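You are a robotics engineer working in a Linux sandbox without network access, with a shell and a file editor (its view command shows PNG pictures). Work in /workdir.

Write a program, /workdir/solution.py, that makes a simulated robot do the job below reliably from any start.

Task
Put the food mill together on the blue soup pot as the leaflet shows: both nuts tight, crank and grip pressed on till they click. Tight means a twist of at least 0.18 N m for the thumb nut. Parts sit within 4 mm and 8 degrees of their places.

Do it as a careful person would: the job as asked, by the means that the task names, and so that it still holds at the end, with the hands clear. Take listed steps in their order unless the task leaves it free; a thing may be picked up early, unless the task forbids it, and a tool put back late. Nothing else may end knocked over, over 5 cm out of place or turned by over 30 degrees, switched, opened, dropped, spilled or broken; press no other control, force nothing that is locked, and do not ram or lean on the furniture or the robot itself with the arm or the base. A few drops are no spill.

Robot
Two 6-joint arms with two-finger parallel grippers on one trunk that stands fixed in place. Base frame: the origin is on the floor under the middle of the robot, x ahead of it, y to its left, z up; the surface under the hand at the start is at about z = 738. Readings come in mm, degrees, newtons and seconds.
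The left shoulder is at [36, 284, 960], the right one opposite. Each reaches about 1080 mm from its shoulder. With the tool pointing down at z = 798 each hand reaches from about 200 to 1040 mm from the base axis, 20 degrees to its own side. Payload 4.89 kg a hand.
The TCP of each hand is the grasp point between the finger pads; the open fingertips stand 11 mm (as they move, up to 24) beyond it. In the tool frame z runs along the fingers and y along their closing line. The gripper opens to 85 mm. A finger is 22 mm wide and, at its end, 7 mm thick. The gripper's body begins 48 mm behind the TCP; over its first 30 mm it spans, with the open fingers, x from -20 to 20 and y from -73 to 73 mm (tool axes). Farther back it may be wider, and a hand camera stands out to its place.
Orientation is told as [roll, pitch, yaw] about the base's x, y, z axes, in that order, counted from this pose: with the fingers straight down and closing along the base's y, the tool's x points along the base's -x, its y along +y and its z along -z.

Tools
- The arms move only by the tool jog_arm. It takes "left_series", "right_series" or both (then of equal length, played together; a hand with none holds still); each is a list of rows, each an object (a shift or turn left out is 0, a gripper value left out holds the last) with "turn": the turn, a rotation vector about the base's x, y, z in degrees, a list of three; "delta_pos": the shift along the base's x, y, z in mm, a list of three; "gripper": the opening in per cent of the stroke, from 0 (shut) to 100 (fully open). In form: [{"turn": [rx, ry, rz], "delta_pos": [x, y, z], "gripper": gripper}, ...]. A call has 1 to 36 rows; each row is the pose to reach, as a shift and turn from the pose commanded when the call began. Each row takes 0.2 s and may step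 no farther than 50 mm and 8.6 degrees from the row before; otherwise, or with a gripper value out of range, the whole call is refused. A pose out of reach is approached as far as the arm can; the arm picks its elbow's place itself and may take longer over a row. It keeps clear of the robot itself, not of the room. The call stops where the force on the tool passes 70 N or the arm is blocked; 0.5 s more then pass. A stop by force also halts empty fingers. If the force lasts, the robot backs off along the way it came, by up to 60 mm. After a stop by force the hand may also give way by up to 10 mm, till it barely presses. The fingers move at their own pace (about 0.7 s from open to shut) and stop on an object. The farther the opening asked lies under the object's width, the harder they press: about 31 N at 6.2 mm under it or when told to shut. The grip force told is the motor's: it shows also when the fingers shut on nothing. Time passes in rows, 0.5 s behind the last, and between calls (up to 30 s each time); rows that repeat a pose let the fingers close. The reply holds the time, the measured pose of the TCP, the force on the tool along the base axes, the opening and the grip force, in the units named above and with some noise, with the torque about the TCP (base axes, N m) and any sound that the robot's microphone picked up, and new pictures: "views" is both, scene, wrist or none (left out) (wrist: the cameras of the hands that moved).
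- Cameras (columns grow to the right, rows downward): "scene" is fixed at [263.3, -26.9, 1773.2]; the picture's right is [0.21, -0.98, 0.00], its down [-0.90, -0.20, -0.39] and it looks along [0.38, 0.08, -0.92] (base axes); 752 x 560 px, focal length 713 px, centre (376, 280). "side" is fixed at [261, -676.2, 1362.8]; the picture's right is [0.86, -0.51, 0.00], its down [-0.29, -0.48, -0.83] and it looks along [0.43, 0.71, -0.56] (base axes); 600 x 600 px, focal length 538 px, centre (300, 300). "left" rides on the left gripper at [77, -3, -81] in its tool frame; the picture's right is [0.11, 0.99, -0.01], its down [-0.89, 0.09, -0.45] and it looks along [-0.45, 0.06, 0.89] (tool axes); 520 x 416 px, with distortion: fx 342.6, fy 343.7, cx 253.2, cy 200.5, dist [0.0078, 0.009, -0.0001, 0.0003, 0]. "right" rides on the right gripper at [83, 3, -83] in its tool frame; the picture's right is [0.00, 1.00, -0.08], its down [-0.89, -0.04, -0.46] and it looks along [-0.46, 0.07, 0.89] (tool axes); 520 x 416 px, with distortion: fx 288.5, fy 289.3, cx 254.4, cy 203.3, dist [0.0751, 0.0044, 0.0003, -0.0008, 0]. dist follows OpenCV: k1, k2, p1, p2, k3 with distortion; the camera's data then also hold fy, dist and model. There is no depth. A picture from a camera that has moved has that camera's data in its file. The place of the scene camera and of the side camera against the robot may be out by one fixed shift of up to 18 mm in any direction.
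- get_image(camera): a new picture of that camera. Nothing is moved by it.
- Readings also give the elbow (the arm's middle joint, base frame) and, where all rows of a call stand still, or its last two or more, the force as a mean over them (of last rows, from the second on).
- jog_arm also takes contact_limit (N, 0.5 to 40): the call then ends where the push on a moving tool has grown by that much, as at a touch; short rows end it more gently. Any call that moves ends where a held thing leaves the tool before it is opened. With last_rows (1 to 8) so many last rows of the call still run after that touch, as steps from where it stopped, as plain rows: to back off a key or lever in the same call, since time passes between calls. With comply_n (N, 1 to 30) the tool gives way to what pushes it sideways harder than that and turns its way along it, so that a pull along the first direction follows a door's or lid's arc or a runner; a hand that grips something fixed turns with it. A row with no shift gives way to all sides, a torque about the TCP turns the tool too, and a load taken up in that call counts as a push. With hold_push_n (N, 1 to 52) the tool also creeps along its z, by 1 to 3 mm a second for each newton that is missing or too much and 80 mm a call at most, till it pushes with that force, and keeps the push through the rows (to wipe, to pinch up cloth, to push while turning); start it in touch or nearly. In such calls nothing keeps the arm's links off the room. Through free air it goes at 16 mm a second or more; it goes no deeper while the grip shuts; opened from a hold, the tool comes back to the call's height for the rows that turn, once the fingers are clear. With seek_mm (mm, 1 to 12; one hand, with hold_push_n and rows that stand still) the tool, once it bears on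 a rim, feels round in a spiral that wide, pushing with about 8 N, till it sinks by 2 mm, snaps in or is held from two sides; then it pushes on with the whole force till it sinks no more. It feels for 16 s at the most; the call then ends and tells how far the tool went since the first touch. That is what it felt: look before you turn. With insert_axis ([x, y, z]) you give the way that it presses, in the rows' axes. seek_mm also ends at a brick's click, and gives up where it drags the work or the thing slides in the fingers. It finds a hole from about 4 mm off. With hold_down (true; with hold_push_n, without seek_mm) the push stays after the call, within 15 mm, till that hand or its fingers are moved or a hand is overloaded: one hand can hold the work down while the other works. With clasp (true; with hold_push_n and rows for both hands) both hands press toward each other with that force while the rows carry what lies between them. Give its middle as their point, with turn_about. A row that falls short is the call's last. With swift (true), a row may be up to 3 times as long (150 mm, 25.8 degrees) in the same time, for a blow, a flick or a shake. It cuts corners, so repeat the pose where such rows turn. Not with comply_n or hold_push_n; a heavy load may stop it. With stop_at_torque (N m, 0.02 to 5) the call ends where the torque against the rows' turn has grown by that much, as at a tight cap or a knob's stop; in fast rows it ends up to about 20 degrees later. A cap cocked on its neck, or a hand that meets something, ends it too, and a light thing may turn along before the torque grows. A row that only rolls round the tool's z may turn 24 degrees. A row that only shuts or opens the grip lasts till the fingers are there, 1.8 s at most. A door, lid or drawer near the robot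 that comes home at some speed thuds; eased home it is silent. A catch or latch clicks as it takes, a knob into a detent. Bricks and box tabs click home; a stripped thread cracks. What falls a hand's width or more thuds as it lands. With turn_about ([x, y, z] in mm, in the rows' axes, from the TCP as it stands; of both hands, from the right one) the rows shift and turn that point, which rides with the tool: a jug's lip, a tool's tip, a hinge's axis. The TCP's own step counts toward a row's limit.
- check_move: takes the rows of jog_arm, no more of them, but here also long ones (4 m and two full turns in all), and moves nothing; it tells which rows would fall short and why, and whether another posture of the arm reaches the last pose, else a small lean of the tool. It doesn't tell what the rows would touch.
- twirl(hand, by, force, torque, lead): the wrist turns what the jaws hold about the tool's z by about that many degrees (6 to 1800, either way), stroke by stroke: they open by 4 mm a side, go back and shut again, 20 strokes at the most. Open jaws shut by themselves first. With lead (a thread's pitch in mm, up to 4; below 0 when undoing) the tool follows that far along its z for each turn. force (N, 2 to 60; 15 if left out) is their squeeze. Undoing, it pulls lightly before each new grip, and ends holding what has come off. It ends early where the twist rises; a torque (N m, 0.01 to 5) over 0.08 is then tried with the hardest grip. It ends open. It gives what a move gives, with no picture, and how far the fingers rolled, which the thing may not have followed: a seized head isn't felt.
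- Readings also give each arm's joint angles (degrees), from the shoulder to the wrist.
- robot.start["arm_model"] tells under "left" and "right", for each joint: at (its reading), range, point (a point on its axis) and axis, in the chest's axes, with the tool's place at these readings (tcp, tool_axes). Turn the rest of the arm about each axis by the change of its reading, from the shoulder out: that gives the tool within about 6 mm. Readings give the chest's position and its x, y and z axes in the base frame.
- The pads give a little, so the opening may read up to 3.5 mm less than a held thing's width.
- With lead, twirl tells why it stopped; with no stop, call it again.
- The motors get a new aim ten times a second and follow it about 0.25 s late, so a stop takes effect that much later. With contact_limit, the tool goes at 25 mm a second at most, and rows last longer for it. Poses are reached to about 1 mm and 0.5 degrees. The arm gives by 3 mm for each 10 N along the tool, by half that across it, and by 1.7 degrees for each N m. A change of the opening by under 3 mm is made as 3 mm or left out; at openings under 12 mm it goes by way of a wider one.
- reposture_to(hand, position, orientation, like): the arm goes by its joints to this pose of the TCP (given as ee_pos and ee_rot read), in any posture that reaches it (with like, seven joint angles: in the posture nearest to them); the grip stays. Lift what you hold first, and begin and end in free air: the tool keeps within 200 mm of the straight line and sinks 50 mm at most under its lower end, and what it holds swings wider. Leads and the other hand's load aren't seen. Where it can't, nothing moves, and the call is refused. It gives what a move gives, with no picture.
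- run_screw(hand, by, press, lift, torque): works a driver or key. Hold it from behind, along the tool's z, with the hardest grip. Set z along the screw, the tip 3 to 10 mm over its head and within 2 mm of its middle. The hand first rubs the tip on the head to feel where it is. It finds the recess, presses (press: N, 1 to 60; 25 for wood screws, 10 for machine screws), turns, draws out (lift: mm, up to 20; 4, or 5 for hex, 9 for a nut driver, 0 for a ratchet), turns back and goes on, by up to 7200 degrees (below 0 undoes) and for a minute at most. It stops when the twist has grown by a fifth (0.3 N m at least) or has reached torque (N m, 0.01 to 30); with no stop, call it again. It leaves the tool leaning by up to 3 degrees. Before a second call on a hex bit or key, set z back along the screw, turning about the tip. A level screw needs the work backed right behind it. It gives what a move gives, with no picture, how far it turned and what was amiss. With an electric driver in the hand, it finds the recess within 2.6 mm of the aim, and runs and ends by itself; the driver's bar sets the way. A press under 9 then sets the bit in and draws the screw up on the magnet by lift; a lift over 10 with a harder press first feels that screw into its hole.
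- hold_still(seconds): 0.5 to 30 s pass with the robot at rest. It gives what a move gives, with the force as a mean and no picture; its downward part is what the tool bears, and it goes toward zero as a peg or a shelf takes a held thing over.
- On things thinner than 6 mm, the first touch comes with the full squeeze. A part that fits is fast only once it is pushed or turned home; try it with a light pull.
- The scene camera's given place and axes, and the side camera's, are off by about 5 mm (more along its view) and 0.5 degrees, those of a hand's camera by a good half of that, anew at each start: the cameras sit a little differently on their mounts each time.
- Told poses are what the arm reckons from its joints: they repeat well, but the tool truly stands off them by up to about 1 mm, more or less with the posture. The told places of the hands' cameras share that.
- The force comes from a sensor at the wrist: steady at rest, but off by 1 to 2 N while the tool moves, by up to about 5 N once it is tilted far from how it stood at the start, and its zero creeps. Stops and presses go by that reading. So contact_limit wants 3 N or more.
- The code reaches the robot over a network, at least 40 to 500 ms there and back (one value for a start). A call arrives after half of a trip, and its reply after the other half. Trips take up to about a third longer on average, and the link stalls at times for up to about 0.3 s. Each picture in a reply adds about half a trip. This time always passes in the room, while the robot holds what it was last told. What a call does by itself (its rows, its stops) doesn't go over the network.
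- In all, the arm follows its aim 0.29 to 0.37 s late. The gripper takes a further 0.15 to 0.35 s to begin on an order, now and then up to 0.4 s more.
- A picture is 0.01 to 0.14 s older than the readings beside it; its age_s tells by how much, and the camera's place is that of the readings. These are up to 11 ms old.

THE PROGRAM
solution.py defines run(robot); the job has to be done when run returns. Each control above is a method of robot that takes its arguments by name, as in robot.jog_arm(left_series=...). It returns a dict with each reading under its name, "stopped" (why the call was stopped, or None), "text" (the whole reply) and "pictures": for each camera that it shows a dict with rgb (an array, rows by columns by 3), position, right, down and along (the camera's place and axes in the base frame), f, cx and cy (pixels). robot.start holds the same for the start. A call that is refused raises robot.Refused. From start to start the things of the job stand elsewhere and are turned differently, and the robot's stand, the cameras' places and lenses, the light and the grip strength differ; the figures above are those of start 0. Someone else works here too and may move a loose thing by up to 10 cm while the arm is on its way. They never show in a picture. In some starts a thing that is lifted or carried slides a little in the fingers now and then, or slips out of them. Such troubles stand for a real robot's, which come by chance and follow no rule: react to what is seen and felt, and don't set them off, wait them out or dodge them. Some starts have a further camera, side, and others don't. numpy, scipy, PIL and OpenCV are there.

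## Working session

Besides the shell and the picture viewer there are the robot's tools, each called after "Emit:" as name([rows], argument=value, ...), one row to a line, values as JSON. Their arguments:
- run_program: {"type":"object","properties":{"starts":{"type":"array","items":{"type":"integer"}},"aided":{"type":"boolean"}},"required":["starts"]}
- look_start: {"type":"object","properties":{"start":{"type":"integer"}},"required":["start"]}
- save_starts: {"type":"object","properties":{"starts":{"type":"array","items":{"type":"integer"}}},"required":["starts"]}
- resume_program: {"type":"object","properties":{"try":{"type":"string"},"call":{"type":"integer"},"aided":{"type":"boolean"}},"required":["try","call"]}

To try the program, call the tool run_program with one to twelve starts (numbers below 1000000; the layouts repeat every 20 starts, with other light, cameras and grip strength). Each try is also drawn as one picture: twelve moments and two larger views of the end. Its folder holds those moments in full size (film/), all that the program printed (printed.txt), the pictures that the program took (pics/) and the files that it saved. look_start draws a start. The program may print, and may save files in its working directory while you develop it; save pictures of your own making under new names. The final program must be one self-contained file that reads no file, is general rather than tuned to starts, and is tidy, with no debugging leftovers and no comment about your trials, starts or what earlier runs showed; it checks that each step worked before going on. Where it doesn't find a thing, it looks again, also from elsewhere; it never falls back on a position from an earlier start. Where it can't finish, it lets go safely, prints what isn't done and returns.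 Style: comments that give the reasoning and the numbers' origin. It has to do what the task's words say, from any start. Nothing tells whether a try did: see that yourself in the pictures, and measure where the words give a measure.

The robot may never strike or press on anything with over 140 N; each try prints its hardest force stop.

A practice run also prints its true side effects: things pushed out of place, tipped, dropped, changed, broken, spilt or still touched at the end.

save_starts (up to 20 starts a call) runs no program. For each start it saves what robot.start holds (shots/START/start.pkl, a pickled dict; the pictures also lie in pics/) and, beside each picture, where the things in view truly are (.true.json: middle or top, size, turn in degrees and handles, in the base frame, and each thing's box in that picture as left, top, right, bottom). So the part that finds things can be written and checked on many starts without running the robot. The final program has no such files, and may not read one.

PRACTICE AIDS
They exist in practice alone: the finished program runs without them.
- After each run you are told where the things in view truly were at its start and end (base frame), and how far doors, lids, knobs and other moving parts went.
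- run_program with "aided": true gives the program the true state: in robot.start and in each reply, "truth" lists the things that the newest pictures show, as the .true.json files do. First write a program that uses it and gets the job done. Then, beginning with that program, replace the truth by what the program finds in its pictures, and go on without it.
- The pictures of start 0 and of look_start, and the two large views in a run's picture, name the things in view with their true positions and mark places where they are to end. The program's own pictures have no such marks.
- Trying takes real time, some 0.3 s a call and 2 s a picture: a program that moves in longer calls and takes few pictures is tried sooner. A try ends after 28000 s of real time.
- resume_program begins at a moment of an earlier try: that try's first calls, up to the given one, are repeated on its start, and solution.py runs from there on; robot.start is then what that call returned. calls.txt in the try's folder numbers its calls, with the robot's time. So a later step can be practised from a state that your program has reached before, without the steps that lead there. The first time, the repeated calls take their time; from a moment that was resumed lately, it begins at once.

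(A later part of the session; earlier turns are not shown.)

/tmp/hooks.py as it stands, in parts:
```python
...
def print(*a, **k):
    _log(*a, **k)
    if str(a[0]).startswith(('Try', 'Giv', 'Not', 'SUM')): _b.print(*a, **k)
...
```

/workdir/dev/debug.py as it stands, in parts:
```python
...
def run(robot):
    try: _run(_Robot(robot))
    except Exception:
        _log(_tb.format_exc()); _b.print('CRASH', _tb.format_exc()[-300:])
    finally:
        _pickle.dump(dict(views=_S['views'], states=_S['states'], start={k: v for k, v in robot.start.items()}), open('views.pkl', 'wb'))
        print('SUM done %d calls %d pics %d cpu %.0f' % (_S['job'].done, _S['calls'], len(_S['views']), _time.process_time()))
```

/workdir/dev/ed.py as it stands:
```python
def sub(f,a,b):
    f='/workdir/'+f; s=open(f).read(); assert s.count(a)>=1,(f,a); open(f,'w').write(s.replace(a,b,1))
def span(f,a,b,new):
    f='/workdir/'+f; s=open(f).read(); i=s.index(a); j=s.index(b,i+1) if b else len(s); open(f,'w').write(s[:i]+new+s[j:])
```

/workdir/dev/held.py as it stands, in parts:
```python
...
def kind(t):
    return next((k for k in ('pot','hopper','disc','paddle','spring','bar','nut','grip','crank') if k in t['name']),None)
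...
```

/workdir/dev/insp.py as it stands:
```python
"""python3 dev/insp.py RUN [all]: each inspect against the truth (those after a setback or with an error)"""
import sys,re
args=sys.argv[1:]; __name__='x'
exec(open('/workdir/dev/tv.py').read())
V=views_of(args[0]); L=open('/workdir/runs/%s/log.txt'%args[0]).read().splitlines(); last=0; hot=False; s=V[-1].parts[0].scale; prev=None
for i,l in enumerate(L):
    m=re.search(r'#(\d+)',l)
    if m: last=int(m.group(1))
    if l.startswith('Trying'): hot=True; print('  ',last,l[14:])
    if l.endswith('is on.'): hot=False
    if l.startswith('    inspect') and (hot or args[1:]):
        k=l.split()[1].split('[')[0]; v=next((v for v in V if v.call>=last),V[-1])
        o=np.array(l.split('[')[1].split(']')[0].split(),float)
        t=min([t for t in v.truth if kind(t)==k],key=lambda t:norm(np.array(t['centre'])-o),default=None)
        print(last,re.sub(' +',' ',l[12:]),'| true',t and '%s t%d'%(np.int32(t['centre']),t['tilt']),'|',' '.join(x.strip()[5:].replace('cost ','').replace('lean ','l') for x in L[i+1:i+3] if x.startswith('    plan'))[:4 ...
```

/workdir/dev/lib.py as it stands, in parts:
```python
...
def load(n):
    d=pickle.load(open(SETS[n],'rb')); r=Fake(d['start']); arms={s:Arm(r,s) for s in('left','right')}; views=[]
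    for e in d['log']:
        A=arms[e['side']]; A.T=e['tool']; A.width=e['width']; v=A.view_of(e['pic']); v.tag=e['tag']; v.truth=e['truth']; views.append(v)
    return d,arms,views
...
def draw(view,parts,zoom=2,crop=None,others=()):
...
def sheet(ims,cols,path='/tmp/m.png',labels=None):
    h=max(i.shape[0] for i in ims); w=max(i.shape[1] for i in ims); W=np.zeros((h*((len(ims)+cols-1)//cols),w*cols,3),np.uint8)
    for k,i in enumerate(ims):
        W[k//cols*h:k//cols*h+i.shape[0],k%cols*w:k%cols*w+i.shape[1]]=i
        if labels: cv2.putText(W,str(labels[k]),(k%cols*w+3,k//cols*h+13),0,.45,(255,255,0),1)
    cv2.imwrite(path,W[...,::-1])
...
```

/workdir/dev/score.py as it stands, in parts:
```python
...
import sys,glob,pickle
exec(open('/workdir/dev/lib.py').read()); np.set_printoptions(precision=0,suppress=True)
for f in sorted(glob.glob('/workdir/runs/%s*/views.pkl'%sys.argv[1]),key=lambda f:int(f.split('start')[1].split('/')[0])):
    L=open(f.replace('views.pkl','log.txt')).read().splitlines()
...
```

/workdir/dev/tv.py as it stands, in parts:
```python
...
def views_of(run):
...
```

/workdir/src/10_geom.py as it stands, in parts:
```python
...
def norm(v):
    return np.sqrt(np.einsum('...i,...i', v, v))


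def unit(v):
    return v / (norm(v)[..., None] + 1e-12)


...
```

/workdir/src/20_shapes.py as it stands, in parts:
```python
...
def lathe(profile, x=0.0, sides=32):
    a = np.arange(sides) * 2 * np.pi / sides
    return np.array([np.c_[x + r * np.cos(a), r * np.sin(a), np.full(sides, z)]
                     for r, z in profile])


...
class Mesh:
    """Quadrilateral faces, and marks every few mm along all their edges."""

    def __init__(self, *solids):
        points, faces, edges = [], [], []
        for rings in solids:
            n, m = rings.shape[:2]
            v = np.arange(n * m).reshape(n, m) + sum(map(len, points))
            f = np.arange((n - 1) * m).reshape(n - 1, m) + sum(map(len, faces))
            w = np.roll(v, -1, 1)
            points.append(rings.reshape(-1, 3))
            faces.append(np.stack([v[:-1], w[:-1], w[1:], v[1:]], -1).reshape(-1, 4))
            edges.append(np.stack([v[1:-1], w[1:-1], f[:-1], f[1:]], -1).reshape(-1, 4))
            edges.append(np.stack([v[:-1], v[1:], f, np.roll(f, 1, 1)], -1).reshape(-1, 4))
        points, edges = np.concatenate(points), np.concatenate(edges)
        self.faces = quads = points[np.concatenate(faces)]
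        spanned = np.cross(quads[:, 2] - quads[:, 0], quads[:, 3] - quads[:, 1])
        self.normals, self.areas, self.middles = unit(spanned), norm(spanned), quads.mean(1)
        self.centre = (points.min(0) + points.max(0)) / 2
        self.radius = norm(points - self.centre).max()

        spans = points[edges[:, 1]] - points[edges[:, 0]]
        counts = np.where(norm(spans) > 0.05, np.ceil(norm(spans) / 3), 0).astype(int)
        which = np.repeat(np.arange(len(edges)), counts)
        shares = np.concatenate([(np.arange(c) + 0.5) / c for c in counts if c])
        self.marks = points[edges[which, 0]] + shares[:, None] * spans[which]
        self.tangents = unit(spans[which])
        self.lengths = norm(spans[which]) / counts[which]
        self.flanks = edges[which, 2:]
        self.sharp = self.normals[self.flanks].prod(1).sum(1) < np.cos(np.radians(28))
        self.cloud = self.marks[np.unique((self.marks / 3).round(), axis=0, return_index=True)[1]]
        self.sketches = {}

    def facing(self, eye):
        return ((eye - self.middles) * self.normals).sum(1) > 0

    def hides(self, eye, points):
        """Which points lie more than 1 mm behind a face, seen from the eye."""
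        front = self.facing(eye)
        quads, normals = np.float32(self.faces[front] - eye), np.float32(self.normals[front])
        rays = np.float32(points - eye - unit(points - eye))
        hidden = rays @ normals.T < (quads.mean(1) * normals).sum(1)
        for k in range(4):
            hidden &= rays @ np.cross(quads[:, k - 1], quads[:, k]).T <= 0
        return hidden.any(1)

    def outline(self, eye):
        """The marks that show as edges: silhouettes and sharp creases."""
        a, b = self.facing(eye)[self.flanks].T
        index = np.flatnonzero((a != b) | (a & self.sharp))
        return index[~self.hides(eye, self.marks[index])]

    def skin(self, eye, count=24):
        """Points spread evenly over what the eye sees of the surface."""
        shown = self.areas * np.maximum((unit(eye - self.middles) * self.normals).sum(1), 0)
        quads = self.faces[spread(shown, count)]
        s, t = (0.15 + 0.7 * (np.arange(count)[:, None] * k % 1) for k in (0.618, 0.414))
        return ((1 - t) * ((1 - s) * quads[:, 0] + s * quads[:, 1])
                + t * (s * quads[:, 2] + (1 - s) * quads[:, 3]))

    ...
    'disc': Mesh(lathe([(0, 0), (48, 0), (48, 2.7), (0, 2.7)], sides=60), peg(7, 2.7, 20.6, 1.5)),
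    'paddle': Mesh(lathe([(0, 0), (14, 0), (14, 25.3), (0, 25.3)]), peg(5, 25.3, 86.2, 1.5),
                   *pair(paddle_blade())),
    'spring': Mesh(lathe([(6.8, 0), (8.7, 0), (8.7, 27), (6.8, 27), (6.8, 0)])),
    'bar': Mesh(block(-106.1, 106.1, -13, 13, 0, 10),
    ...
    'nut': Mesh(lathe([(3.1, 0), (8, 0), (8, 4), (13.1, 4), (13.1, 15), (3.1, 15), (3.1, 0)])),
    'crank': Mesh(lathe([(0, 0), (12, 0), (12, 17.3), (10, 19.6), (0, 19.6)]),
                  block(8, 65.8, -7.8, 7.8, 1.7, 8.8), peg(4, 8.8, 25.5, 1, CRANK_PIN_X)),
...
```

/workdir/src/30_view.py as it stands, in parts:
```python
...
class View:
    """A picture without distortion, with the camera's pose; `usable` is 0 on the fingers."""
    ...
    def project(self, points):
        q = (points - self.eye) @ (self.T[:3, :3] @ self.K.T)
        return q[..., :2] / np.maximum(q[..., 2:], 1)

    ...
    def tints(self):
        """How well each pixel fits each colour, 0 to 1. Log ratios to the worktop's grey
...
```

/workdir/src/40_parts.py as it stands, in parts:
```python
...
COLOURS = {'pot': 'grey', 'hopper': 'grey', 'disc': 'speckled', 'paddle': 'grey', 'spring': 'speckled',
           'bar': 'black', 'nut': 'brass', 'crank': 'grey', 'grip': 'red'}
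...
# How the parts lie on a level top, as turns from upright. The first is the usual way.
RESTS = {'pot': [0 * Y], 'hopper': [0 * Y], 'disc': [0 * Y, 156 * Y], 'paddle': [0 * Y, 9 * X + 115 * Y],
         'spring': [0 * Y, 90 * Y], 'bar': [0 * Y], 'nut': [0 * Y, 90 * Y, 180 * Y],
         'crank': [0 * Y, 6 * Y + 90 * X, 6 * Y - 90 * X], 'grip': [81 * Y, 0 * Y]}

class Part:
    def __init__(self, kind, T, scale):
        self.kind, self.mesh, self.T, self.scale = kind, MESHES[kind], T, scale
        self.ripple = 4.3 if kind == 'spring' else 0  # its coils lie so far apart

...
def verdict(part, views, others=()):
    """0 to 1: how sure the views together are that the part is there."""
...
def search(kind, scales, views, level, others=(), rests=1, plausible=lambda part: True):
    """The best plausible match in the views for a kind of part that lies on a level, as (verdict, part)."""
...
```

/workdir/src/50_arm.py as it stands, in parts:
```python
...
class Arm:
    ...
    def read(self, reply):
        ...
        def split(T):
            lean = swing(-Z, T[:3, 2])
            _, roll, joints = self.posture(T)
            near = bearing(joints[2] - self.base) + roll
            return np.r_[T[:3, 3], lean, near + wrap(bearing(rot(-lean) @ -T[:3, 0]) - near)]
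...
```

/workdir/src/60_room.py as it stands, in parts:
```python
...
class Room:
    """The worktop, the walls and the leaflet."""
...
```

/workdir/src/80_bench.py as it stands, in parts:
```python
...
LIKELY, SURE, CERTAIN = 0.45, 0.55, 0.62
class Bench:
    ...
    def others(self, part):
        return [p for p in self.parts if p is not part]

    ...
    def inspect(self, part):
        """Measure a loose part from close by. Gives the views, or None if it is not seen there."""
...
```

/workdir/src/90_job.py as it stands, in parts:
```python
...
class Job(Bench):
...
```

```bash
cd /workdir && python3 dev/insp.py 017_start16 | head -50 | cut -c1-130;  grep -n -B12 -A2 "The disc is on" runs/017_start16/log.txt | grep -v "plan None" | cut -c1-150
```

```text
   97 the disc has slipped out of the fingers.
112 disc[ 751.6 -124.1 745.9] y16.7 t0.1 None | true [ 750 -124  744] t180 | 
118 disc[ 750.8 -124.6 750.4] y124.3 t176.7 None | true [ 750 -124  744] t180 | 
126 disc[ 749.8 -125.5 752.8] y-121.3 t174.8 None | true [ 750 -124  744] t180 | 
131 disc[708.4 -11.9 790.4] y150.8 t178.9 0.65 | true [ 750 -124  744] t180 | None
   135 no hand can get at the disc.
   158 the paddle has slipped out of the fingers.
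172 paddle[ 669.7 -318.3 745.9] y10.2 t0.1 0.85 | true [ 670 -318  785] t0 | right 2 l0
   216 the spring has slipped out of the fingers.
232 spring[704.4 330.3 745.9] y-75.8 t0.0 None | true [710 331 753] t90 | 
238 spring[707.7 322.7 739.3] y107.4 t57.7 None | true [710 331 753] t90 | 
246 spring[704.6 325.2 752.2] y54.8 t36.8 None | true [710 331 753] t90 | 
252 spring[714.4 346. 745.7] y160.6 t90.0 None | true [710 331 753] t90 | 
263 spring[719.9 -10.4 795.3] y-75.7 t90.0 0.63 | true [710 331 753] t90 | None
   264 no hand can get at the spring.
277 spring[719.9 -10.4 795.3] y-75.7 t90.0 None | true [710 331 753] t90 | 
283 spring[ 872.3 -185.1 748.4] y-112.2 t52.0 None | true [710 331 753] t90 | 
290 spring[915.2 248. 754.9] y-73.3 t104.3 None | true [710 331 753] t90 | 
300 spring[921.2 260.6 755.2] y-96.9 t104.2 None | true [710 331 753] t90 | 
312 spring[752.4 70.6 829. ] y-92.5 t99.9 None | true [710 331 753] t90 | 
318 spring[750.7 21.6 796.5] y-145.0 t82.5 None | true [710 331 753] t90 | 
327 spring[742.9 -68.6 746.9] y-2.8 t75.2 None | true [710 331 753] t90 | 
333 spring[ 728.9 -131.3 752.8] y147.1 t84.3 None | true [710 331 753] t90 | 
342 spring[876.4 52.7 749.8] y-38.3 t37.4 None | true [710 331 753] t90 | 
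349 spring[ 693.3 -110. 740.2] y178.6 t78.8 None | true [710 331 753] t90 | 
359 spring[ 832.1 -123.9 745.6] y14.3 t59.8 None | true [710 331 753] t90 | 
366 spring[707.2 324.6 756.4] y156.0 t90.0 None | true [710 331 753] t90 | 
375 spring[ 678.3 -116.4 755.9] y0.9 t67.0 None | true [710 331 753] t90 | 
381 spring[ 701.2 -100. 745.9] y-0.5 t90.0 None | true [710 331 753] t90 | 
390 spring[685.6 57.3 752.2] y-47.7 t105.8 None | true [710 331 753] t90 | 
399 spring[780.2 -79.9 757.9] y75.2 t90.0 None | true [710 331 753] t90 | 
405 spring[ 718.1 -171. 740.7] y-138.3 t90.0 None | true [710 331 753] t90 | 
415 spring[ 800.8 -100.5 744.7] y24.3 t48.8 None | true [710 331 753] t90 | 
421 spring[ 818.2 -120.4 746.3] y97.2 t90.0 None | true [710 331 753] t90 | 
429 spring[650.3 -94.3 751.2] y-45.5 t38.8 None | true [710 331 753] t90 | 
435 spring[669.4 -92.8 740.1] y169.9 t64.5 None | true [710 331 753] t90 | 
444 spring[307.4 137.7 747.3] y174.7 t90.0 None | true [710 331 753] t90 | 
450 spring[305.4 138.4 741.1] y174.8 t90.0 None | true [710 331 753] t90 | 
459 spring[ 703.5 -149. 754.5] y76.0 t90.0 None | true [710 331 753] t90 | 
465 spring[672. -82.1 761.1] y47.2 t111.7 None | true [710 331 753] t90 | 
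473 spring[ 965.3 -251.2 752.7] y-7.6 t64.3 None | true [710 331 753] t90 | 
479 spring[ 741.3 -141.8 754.9] y68.2 t110.0 None | true [710 331 753] t90 | 
488 spring[709.3 325.4 739.1] y-71.2 t19.1 None | true [710 331 753] t90 | 
494 spring[705.9 322. 748.2] y-10.8 t90.0 None | true [710 331 753] t90 | 
502 spring[705.9 325.4 743.7] y24.6 t48.8 None | true [710 331 753] t90 | 
508 spring[705.5 322.9 748.1] y-22.8 t90.0 None | true [710 331 753] t90 | 
517 spring[ 672.7 -117.9 747.7] y-7.7 t50.1 None | true [710 331 753] t90 | 
523 spring[ 662.7 -136. 752. ] y17.7 t44.9 None | true [710 331 753] t90 | 
531 spring[ 813.9 -311.8 746.6] y86.8 t90.0 None | true [710 331 753] t90 | 
540 spring[718.5 325. 741.7] y44.2 t47.6 None | true [710 331 753] t90 | 
107-Trying again: no hand can get at the disc.
108-CLEAR_HANDS #135 t=0 cpu=71
109-LOOK_AT_MILL #135 t=0 cpu=71
110-    refit #137 hopper [708.2 -11. ] -110.1 d [0.  0.1] 0.1 0.81/0.84
111-PLACE #137 t=0 cpu=71 disc
112-CONFIRM #137 t=0 cpu=71 right disc[708.4 -11.9 790.4] y150.8 t178.9
113-    refit #141 hopper [708.7 -10.5] -110.3 d [0.6 0.5] -0.2 0.71/1.43
114-    confirm 0.65/1.57 [-0.4 -1.3  1.3] [ 0.3  2.1 -0.1]
115-    built True disc[708.4 -11.8 779.6] y159.6 t0.0
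116-CLEAR_HANDS #141 t=0 cpu=71
117:The disc is on.
118-PLACE #141 t=0 cpu=71 paddle
119-LOCATE #141 t=0 cpu=71 paddle[ 691.6 -418.8  733.6] y-178.5 t0.1
```

```bash
cd /workdir && cat > dev/crops.py <<'EOF'
"""python3 dev/crops.py kind half RUN:call,call ... : crops round the true part, with its tint below"""
import sys
args=sys.argv[1:]; __name__='x'
exec(open('/workdir/dev/tv.py').read())
k,h=args[0],int(args[1]); top,bot=[],[]
for a in args[2:]:
    run,cs=a.split(':'); V=views_of(run)
    for c in cs.split(','):
        v=next(v for v in V if v.call>=int(c)); t=min([t for t in v.truth if kind(t)==k],key=lambda t:norm(v.eye-t['centre'])); u=tuple(map(float,v.project(np.array(t['centre'],float))))
        top.append(cv2.resize(cv2.getRectSubPix(v.rgb,(2*h,2*h),u),(200,200),interpolation=cv2.INTER_CUBIC))
        bot.append(cv2.resize(cv2.getRectSubPix(np.uint8(np.dstack([v.tints[COLOURS[k]]]*3)*255),(2*h,2*h),u),(200,200)))
cv2.imwrite('/tmp/v.png',np.vstack([np.hstack(top),np.hstack(bot)])[...,::-1])
EOF
python3 dev/crops.py spring 50 017_start13:233,236 017_start14:303,306 017_start16:226,229,232 015_start7:177
```

```text
(no output)
```

View /tmp/v.png

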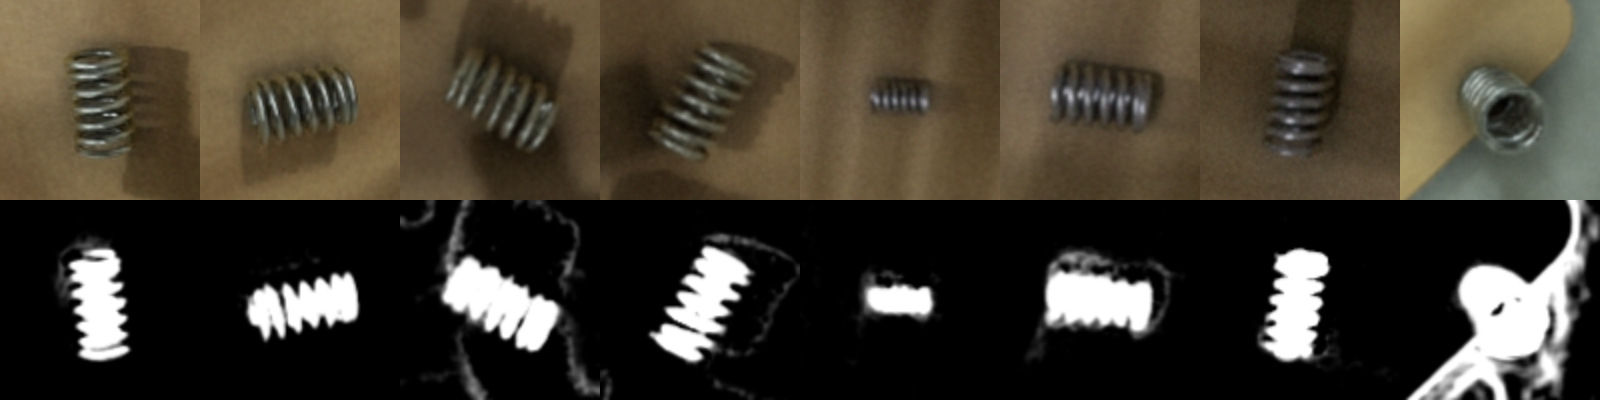

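```bash
cd /workdir && cat > dev/mkset.py <<'EOF'
"""python3 dev/mkset.py PREFIX... : collect the view pairs of all inspections, and the wide views, into dev/set_PREFIX.pkl"""
import sys,re
args=sys.argv[1:]; __name__='x'
exec(open('/workdir/dev/lib.py').read())
for pre in args:
    out=[]
    for f in sorted(glob.glob('/workdir/runs/%s*/views.pkl'%pre)):
        d=pickle.load(open(f,'rb'))['views']; last=0; n={}
        for l in open(f.replace('views.pkl','log.txt')):
            m=re.search(r'#(\d+)',l)
            if m: last=int(m.group(1))
            if l.startswith('    inspect'):
                k=l.split()[1].split('[')[0]; i=next((i for i,v in enumerate(d) if v['call']>=last),None)
                if i is None or d[i]['call']-d[i-1]['call']>4: continue
                o=np.array(l.split('[')[1].split(']')[0].split(),float); st=d[i]['state']
                j=min((j for j,p in enumerate(st['loose']) if p[0]==k),key=lambda j:norm(st['loose'][j][1][:3,3]-o),default=None)
                if j is None or norm(d[i-1]['state']['loose'][j][1]-st['loose'][j][1]).max()>1e-6: continue
                c=Part(*st['loose'][j]).centre
                t=min([t for t in d[i]['truth']+d[i-1]['truth'] if kind(t)==k],key=lambda t:norm(t['centre']-c),default=None)
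                if t and norm(t['centre']-c)>45: t=None
                key=(k,tuple(np.int32(t['centre'])//4) if t else None); n[key]=n.get(key,0)+1
                if n[key]<=(3 if t else 14): out.append(dict(name='%s:%d'%(f.split('/')[-2].replace('_start','/'),d[i]['call']),kind=k,j=j,truth=t,views=[dict(v,truth=None) for v in d[i-1:i+1]]))
    pickle.dump(out,open('/workdir/dev/set_%s.pkl'%pre,'wb')); print(pre,len(out))
EOF
cat > dev/t_insp.py <<'EOF'
"""python3 dev/t_insp.py kinds... [-v]: Bench.inspect replayed on the collected pairs"""
import sys
args=sys.argv[1:]
exec(open('/workdir/dev/lib.py').read()); np.set_printoptions(precision=0)
def cases(kinds):
    for f in sorted(glob.glob('/workdir/dev/set_*.pkl')):
        for c in pickle.load(open(f,'rb')):
            if c['kind'] not in kinds and c['name'] not in kinds: continue
            st=c['views'][1]['state']; job=Job.__new__(Job); job.built=[Part(*p) for p in st['built']]; job.loose=[Part(*p) for p in st['loose']]
            job.room=Room(st['room'][0],None,None); job.room.walls,job.room.points=st['room'][1:]; job.room.leaflet=cKDTree(job.room.points); V=[]
            for v in c['views']:
                a=st['arms'][v['side']=='right']; im=cv2.imdecode(v['png'],-1)
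                V.append(View(im[...,:3].copy(),im[...,3].copy(),v['K'],v['told'],type('A',(),a)))
            job.nearer_arm=lambda p:None; job.look_at=lambda *a,V=V,**k:V
            yield c,job,job.loose[c['j']],V
if __name__=='__main__':
    CERTAIN0=CERTAIN; CERTAIN=0; R={}; t0=time.time(); ims=[]
    for c,job,p,V in cases(args):
        ok=job.inspect(p); m=verdict(p,V,job.others(p)) if ok else 0; t=c['truth']
        if not t: R.setdefault((p.kind,'false'),[]).append('%.2f'%m+(' '+c['name'])*(m>CERTAIN0-.04)); continue
        e=p.centre-t['centre']; dt=abs(p.tilt-t['tilt']); dt=min(dt,abs(180-p.tilt-t['tilt'])) if p.kind in('spring','bar') else dt
        usual=abs(t['tilt']-norm(RESTS[p.kind][0]))<15 or t['tilt']<15
        bad=m<CERTAIN0+.04 or dt>5 or (norm(e)>4 and p.kind not in('hopper','grip'))
        R.setdefault((p.kind,'usual' if usual else 'odd'),[]).append('%.2f'%m+(' (%s %s t%.0f/%.0f)'%(c['name'],np.int32(e.round()),p.tilt,t['tilt']) if bad else ''))
        if bad or c['name'] in args: ims+=[(draw(v,[p],2,int(min(90+5*p.radius,260))),c['name']) for v in V]
    for k in sorted(R): print(*k,len(R[k]),':',*[x for i,x in enumerate(sorted(R[k],reverse=k[1]=='false')) if i<4 or len(x)>4])
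    if ims: sheet([i for i,_ in ims[:24]],6,'/tmp/v.png',[n for _,n in ims])
    print('%.0f s'%(time.time()-t0))
EOF
python3 dev/mkset.py 015 017; python3 dev/t_insp.py spring disc nut crank grip paddle bar
```

```text
0 sTraceback (most recent call last):
  File "/workdir/dev/mkset.py", line 17, in <module>
    if j is None or norm(d[i-1]['state']['loose'][j][1]-st['loose'][j][1]).max()>1e-6: continue
                         ~~~~~~~~~~~~~~~~~~~~~~~~^^^
IndexError: list index out of range
```

View /tmp/v.png

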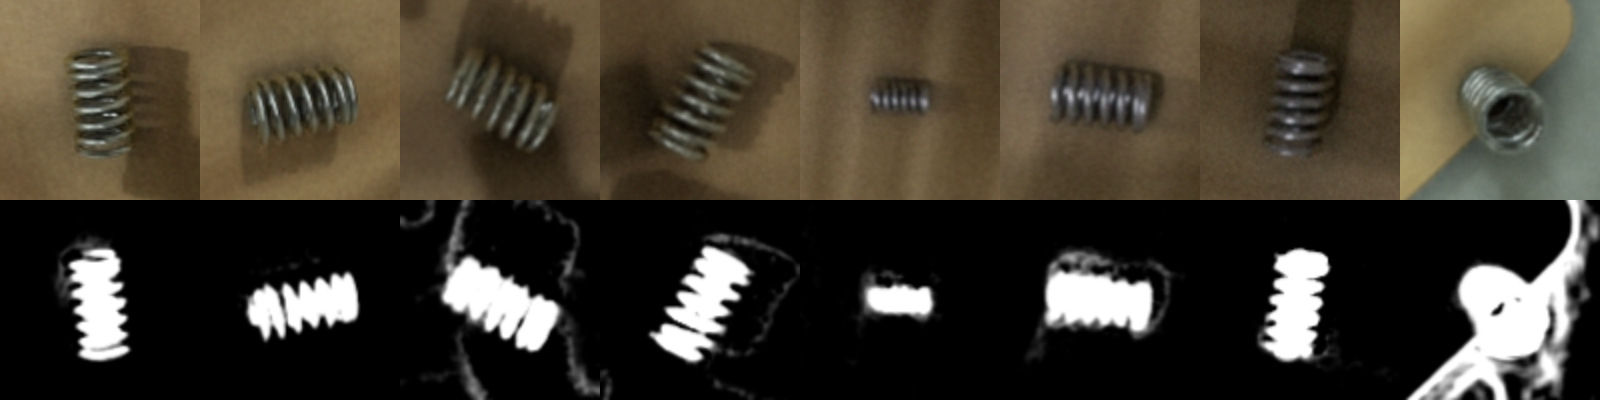

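```bash
cd /workdir && sed -i "s/if j is None or norm(d/if j is None or len(d[i-1]['state']['loose'])!=len(st['loose']) or norm(d/" dev/mkset.py && python3 dev/mkset.py 015 017 && python3 dev/t_insp.py spring disc nut crank grip paddle bar
```

```text
015 76
017 103Traceback (most recent call last):
  File "/workdir/dev/t_insp.py", line 20, in <module>
    if not t: R.setdefault((p.kind,'false'),[]).append('%.2f'%m+(' '+c['name'])*(m>CERTAIN0-.04)); continue
                                                                ~~~~~~~~~~~~~~~^^~~~~~~~~~~~~~~~
TypeError: can't multiply sequence by non-int of type 'numpy.bool'
```

```bash
cd /workdir && sed -i "s/\*(m>CERTAIN0-.04)/*int(m>CERTAIN0-.04)/" dev/t_insp.py && python3 dev/t_insp.py spring disc nut crank grip paddle bar
```

```text
bar odd 1 : 0.85
bar usual 12 : 0.84 0.84 0.85 0.86
crank false 1 : 0.51
crank odd 8 : 0.38 (017/13:600 [-51  -3  11] t19/90) 0.42 (017/13:586 [-33  -7   6] t6/90) 0.42 (017/14:666 [4 1 2] t6/119) 0.48 (017/13:592 [-46   0  12] t93/90)
crank usual 9 : 0.67 0.72 0.72 0.73
disc odd 3 : 0.00 (017/16:113 [ 2  0 11] t0/180) 0.00 (017/16:119 [ 0  0 -3] t177/180) 0.47 (017/16:127 [ 0 -1 -1] t176/180)
disc usual 17 : 0.78 0.81 0.82 0.83
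grip odd 3 : 0.39 (017/16:1258 [-2  1  4] t20/149) 0.42 (017/16:1250 [ 0  0 -1] t11/149) 0.46 (017/16:1244 [ 0  0 -1] t105/149)
grip usual 8 : 0.70 0.70 0.77 0.78
nut false 4 : 0.83 017/13:387 0.00 0.00 0.00
nut odd 6 : 0.83 (017/13:410 [ 0  0 -3] t0/180) 0.84 (017/13:498 [-1  0 -4] t1/180) 0.85 0.85 (017/16:1079 [ 0 -1 -3] t0/180) 0.88 (017/14:468 [ 0  0 -3] t0/180) 0.89 (017/16:993 [ 1  0 -2] t0/180)
nut usual 27 : 0.75 0.82 0.82 0.83
paddle usual 20 : 0.61 (017/13:147 [-1  2  1] t6/8) 0.72 0.72 0.72
spring false 30 : 0.63 017/16:264 0.57 0.45 0.45
spring odd 16 : 0.49 (017/14:301 [ 0  0 -4] t90/90) 0.50 (017/14:293 [  1   2 -10] t90/90) 0.53 (017/13:251 [ 1  2 -2] t90/90) 0.53 (017/16:247 [ 0  0 -8] t90/90) 0.56 (017/13:237 [0 1 1] t90/90) 0.58 (017/14:307 [0 0 0] t90/90) 0.58 (017/16:239 [0 0 1] t90/90) 0.59 (017/16:233 [ 0  1 -9] t90/90) 0.61 (017/13:243 [ 0  0 -2] t90/90) 0.70 (015/7:199 [ 0  2 -2] t82/90)
spring usual 12 : 0.73 0.76 0.83 0.83
71 s
```

View /tmp/v.png

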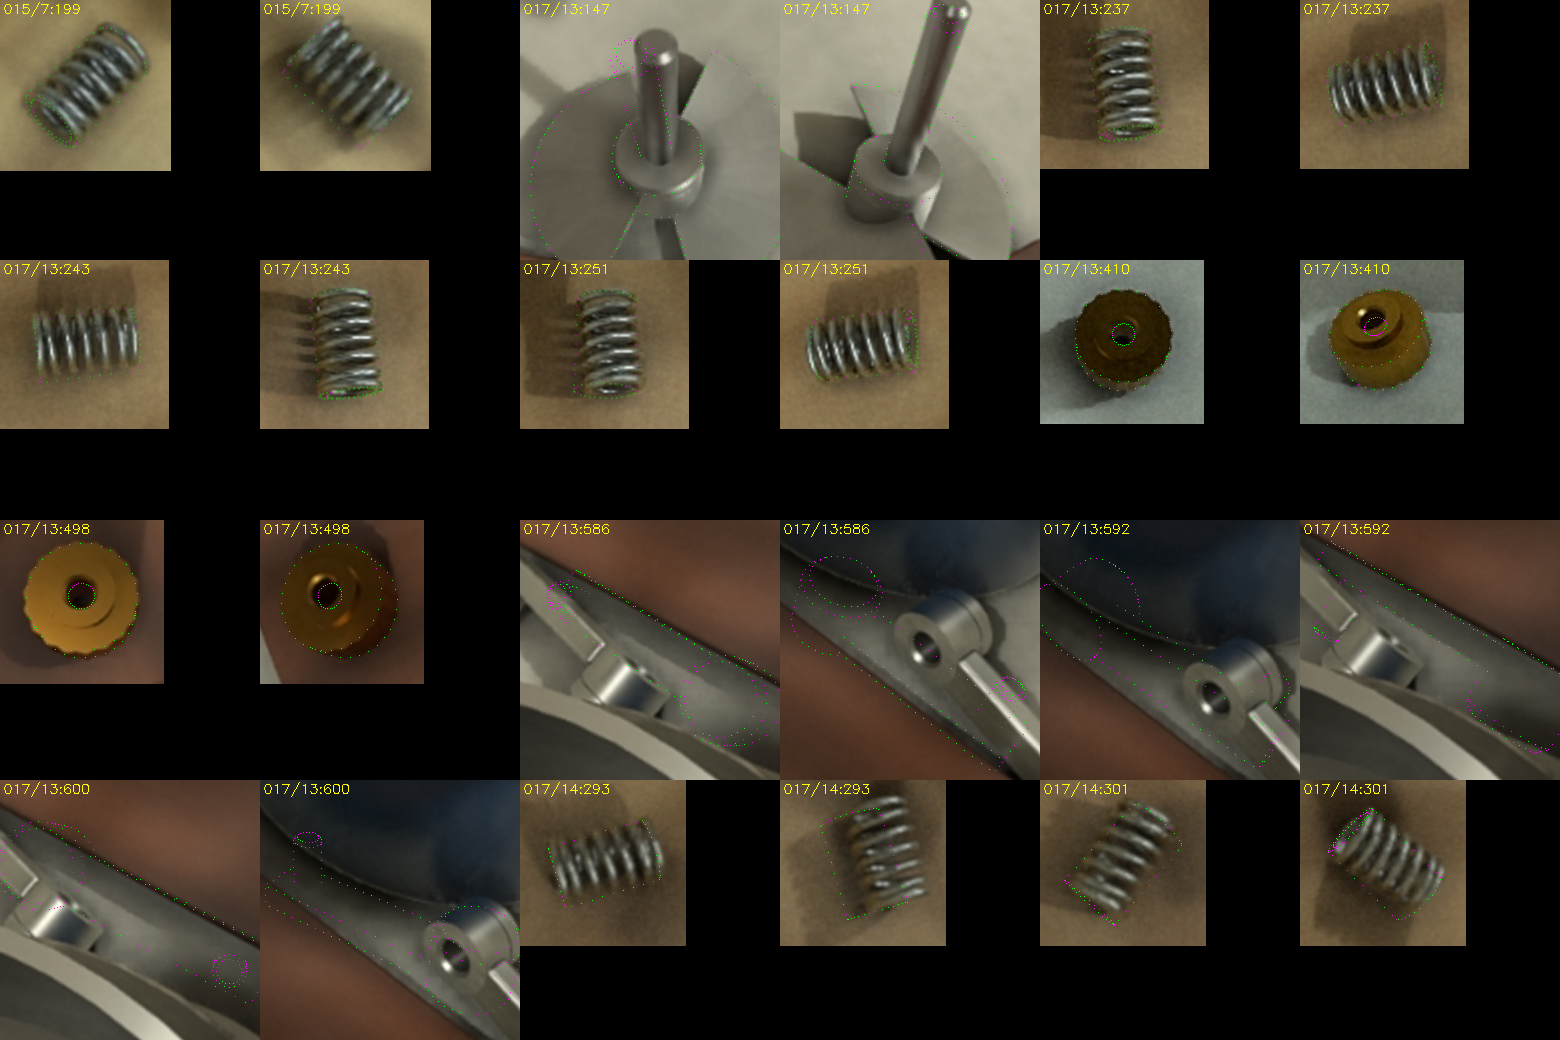

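```bash
cd /workdir && cat > /tmp/e.py <<'EOF'
exec(open('/workdir/dev/ed.py').read())
f='src/20_shapes.py'
sub(f,'''edges."""

    def __init__(self, *solids):''','''edges.

    The rings of a `coiled` mesh show as stripes where they are seen within some 50 degrees of square.
    """

    def __init__(self, *solids, coiled=False):''')
sub(f,"        self.sharp = self.normals[self.flanks].prod(1).sum(1) < np.cos(np.radians(28))\n","""        sharp = self.normals[self.flanks].prod(1).sum(1) < np.cos(np.radians(28))
        self.shown_from = np.select([sharp, coiled & (abs(self.tangents[:, 2]) < 0.1)], [0, 0.62], np.inf)
""")
sub(f,"        return ((eye - self.middles) * self.normals).sum(1) > 0\n","        return (unit(eye - self.middles) * self.normals).sum(1)\n")
sub(f,"front = self.facing(eye)\n","front = self.facing(eye) > 0\n")
sub(f,"(a != b) | (a & self.sharp))","((a > 0) != (b > 0)) | (a > self.shown_from))")
sub(f,"np.maximum((unit(eye - self.middles) * self.normals).sum(1), 0)","np.maximum(self.facing(eye), 0)")
sub(f,"lathe([(6.8, 0), (8.7, 0), (8.7, 27), (6.8, 27), (6.8, 0)])","lathe([(6.8, 0), *[(8.7, z) for z in np.linspace(0, 27, 7)], (6.8, 27), (6.8, 0)]), coiled=True")
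sub(f,"lathe([(0, 0), (12, 0), (12, 17.3)","lathe([(5.2, 12), (5.2, 0), (12, 0), (12, 17.3)")
sub(f,"lathe([(0, 0), (14, 0), (14, 25.3)","lathe([(7.3, 18), (7.3, 0), (14, 0), (14, 25.3)")
f='src/40_parts.py'
sub(f,"'disc': [0 * Y, 156 * Y]","'disc': [0 * Y, 156 * Y, 180 * Y]")
sub(f,"6 * Y - 90 * X]","6 * Y - 90 * X, 180 * X]")
EOF
python3 /tmp/e.py; python3 dev/t_insp.py spring;  sed -i 's/self.ripple = 4.3 if/self.ripple = 0.001 if/' src/40_parts.py; python3 dev/t_insp.py spring; python3 dev/t_insp.py disc grip 017/14:666 >/dev/null
```

```text
spring false 30 : 0.53 0.47 0.41 0.40
spring odd 16 : 0.60 (017/14:293 [  1   2 -10] t90/90) 0.61 (017/15:326 [1 5 1] t90/90) 0.62 (017/14:301 [ 1  0 -1] t90/90) 0.62 (017/16:233 [  0   2 -11] t90/90)
spring usual 12 : 0.53 (017/14:231 [1 0 1] t0/0) 0.56 (015/7:177 [1 1 1] t0/0) 0.57 (015/2:160 [-1  0 -8] t0/0) 0.59 (015/3:157 [ 0 -1  1] t0/0) 0.61 (015/11:157 [0 0 0] t0/0) 0.61 (017/13:211 [0 0 0] t0/0) 0.61 (017/16:207 [0 0 0] t0/0) 0.62 (015/12:176 [0 0 0] t0/0) 0.62 (015/1:164 [0 0 0] t0/0) 0.64 (015/10:170 [ 1 -1 -1] t0/0) 0.65 (015/19:215 [1 0 0] t0/0)
21 s
spring false 30 : 0.43 0.41 0.41 0.37
spring odd 16 : 0.53 (017/14:293 [ 1  2 -9] t90/90) 0.54 (017/15:326 [1 5 0] t90/90) 0.58 (017/13:237 [0 0 0] t90/90) 0.59 (017/16:247 [-1  0 -1] t90/90) 0.60 (017/14:301 [1 0 0] t90/90) 0.60 (017/16:239 [-1  0  1] t90/90) 0.62 (017/13:243 [ 0  0 -2] t90/90) 0.62 (017/14:307 [1 0 0] t90/90) 0.62 (017/16:233 [  0   1 -11] t90/90) 0.63 (017/13:251 [0 0 1] t90/90) 0.65 (015/7:223 [1 1 2] t90/90) 0.66 (015/7:217 [ 1  2 -2] t90/90)
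spring usual 12 : 0.55 (015/2:160 [-1  0 -9] t0/0) 0.56 (015/7:177 [1 0 1] t0/0) 0.56 (017/14:231 [1 0 1] t0/0) 0.60 (015/11:157 [0 0 0] t0/0) 0.61 (015/1:164 [-1  0 -1] t0/0) 0.61 (017/16:207 [0 0 0] t0/0) 0.62 (017/13:211 [0 0 0] t0/0) 0.63 (015/12:176 [0 0 0] t0/0) 0.63 (015/19:215 [1 0 0] t0/0) 0.63 (015/3:157 [ 0 -1  1] t0/0) 0.64 (015/10:170 [ 1 -1 -1] t0/0)
23 s
```

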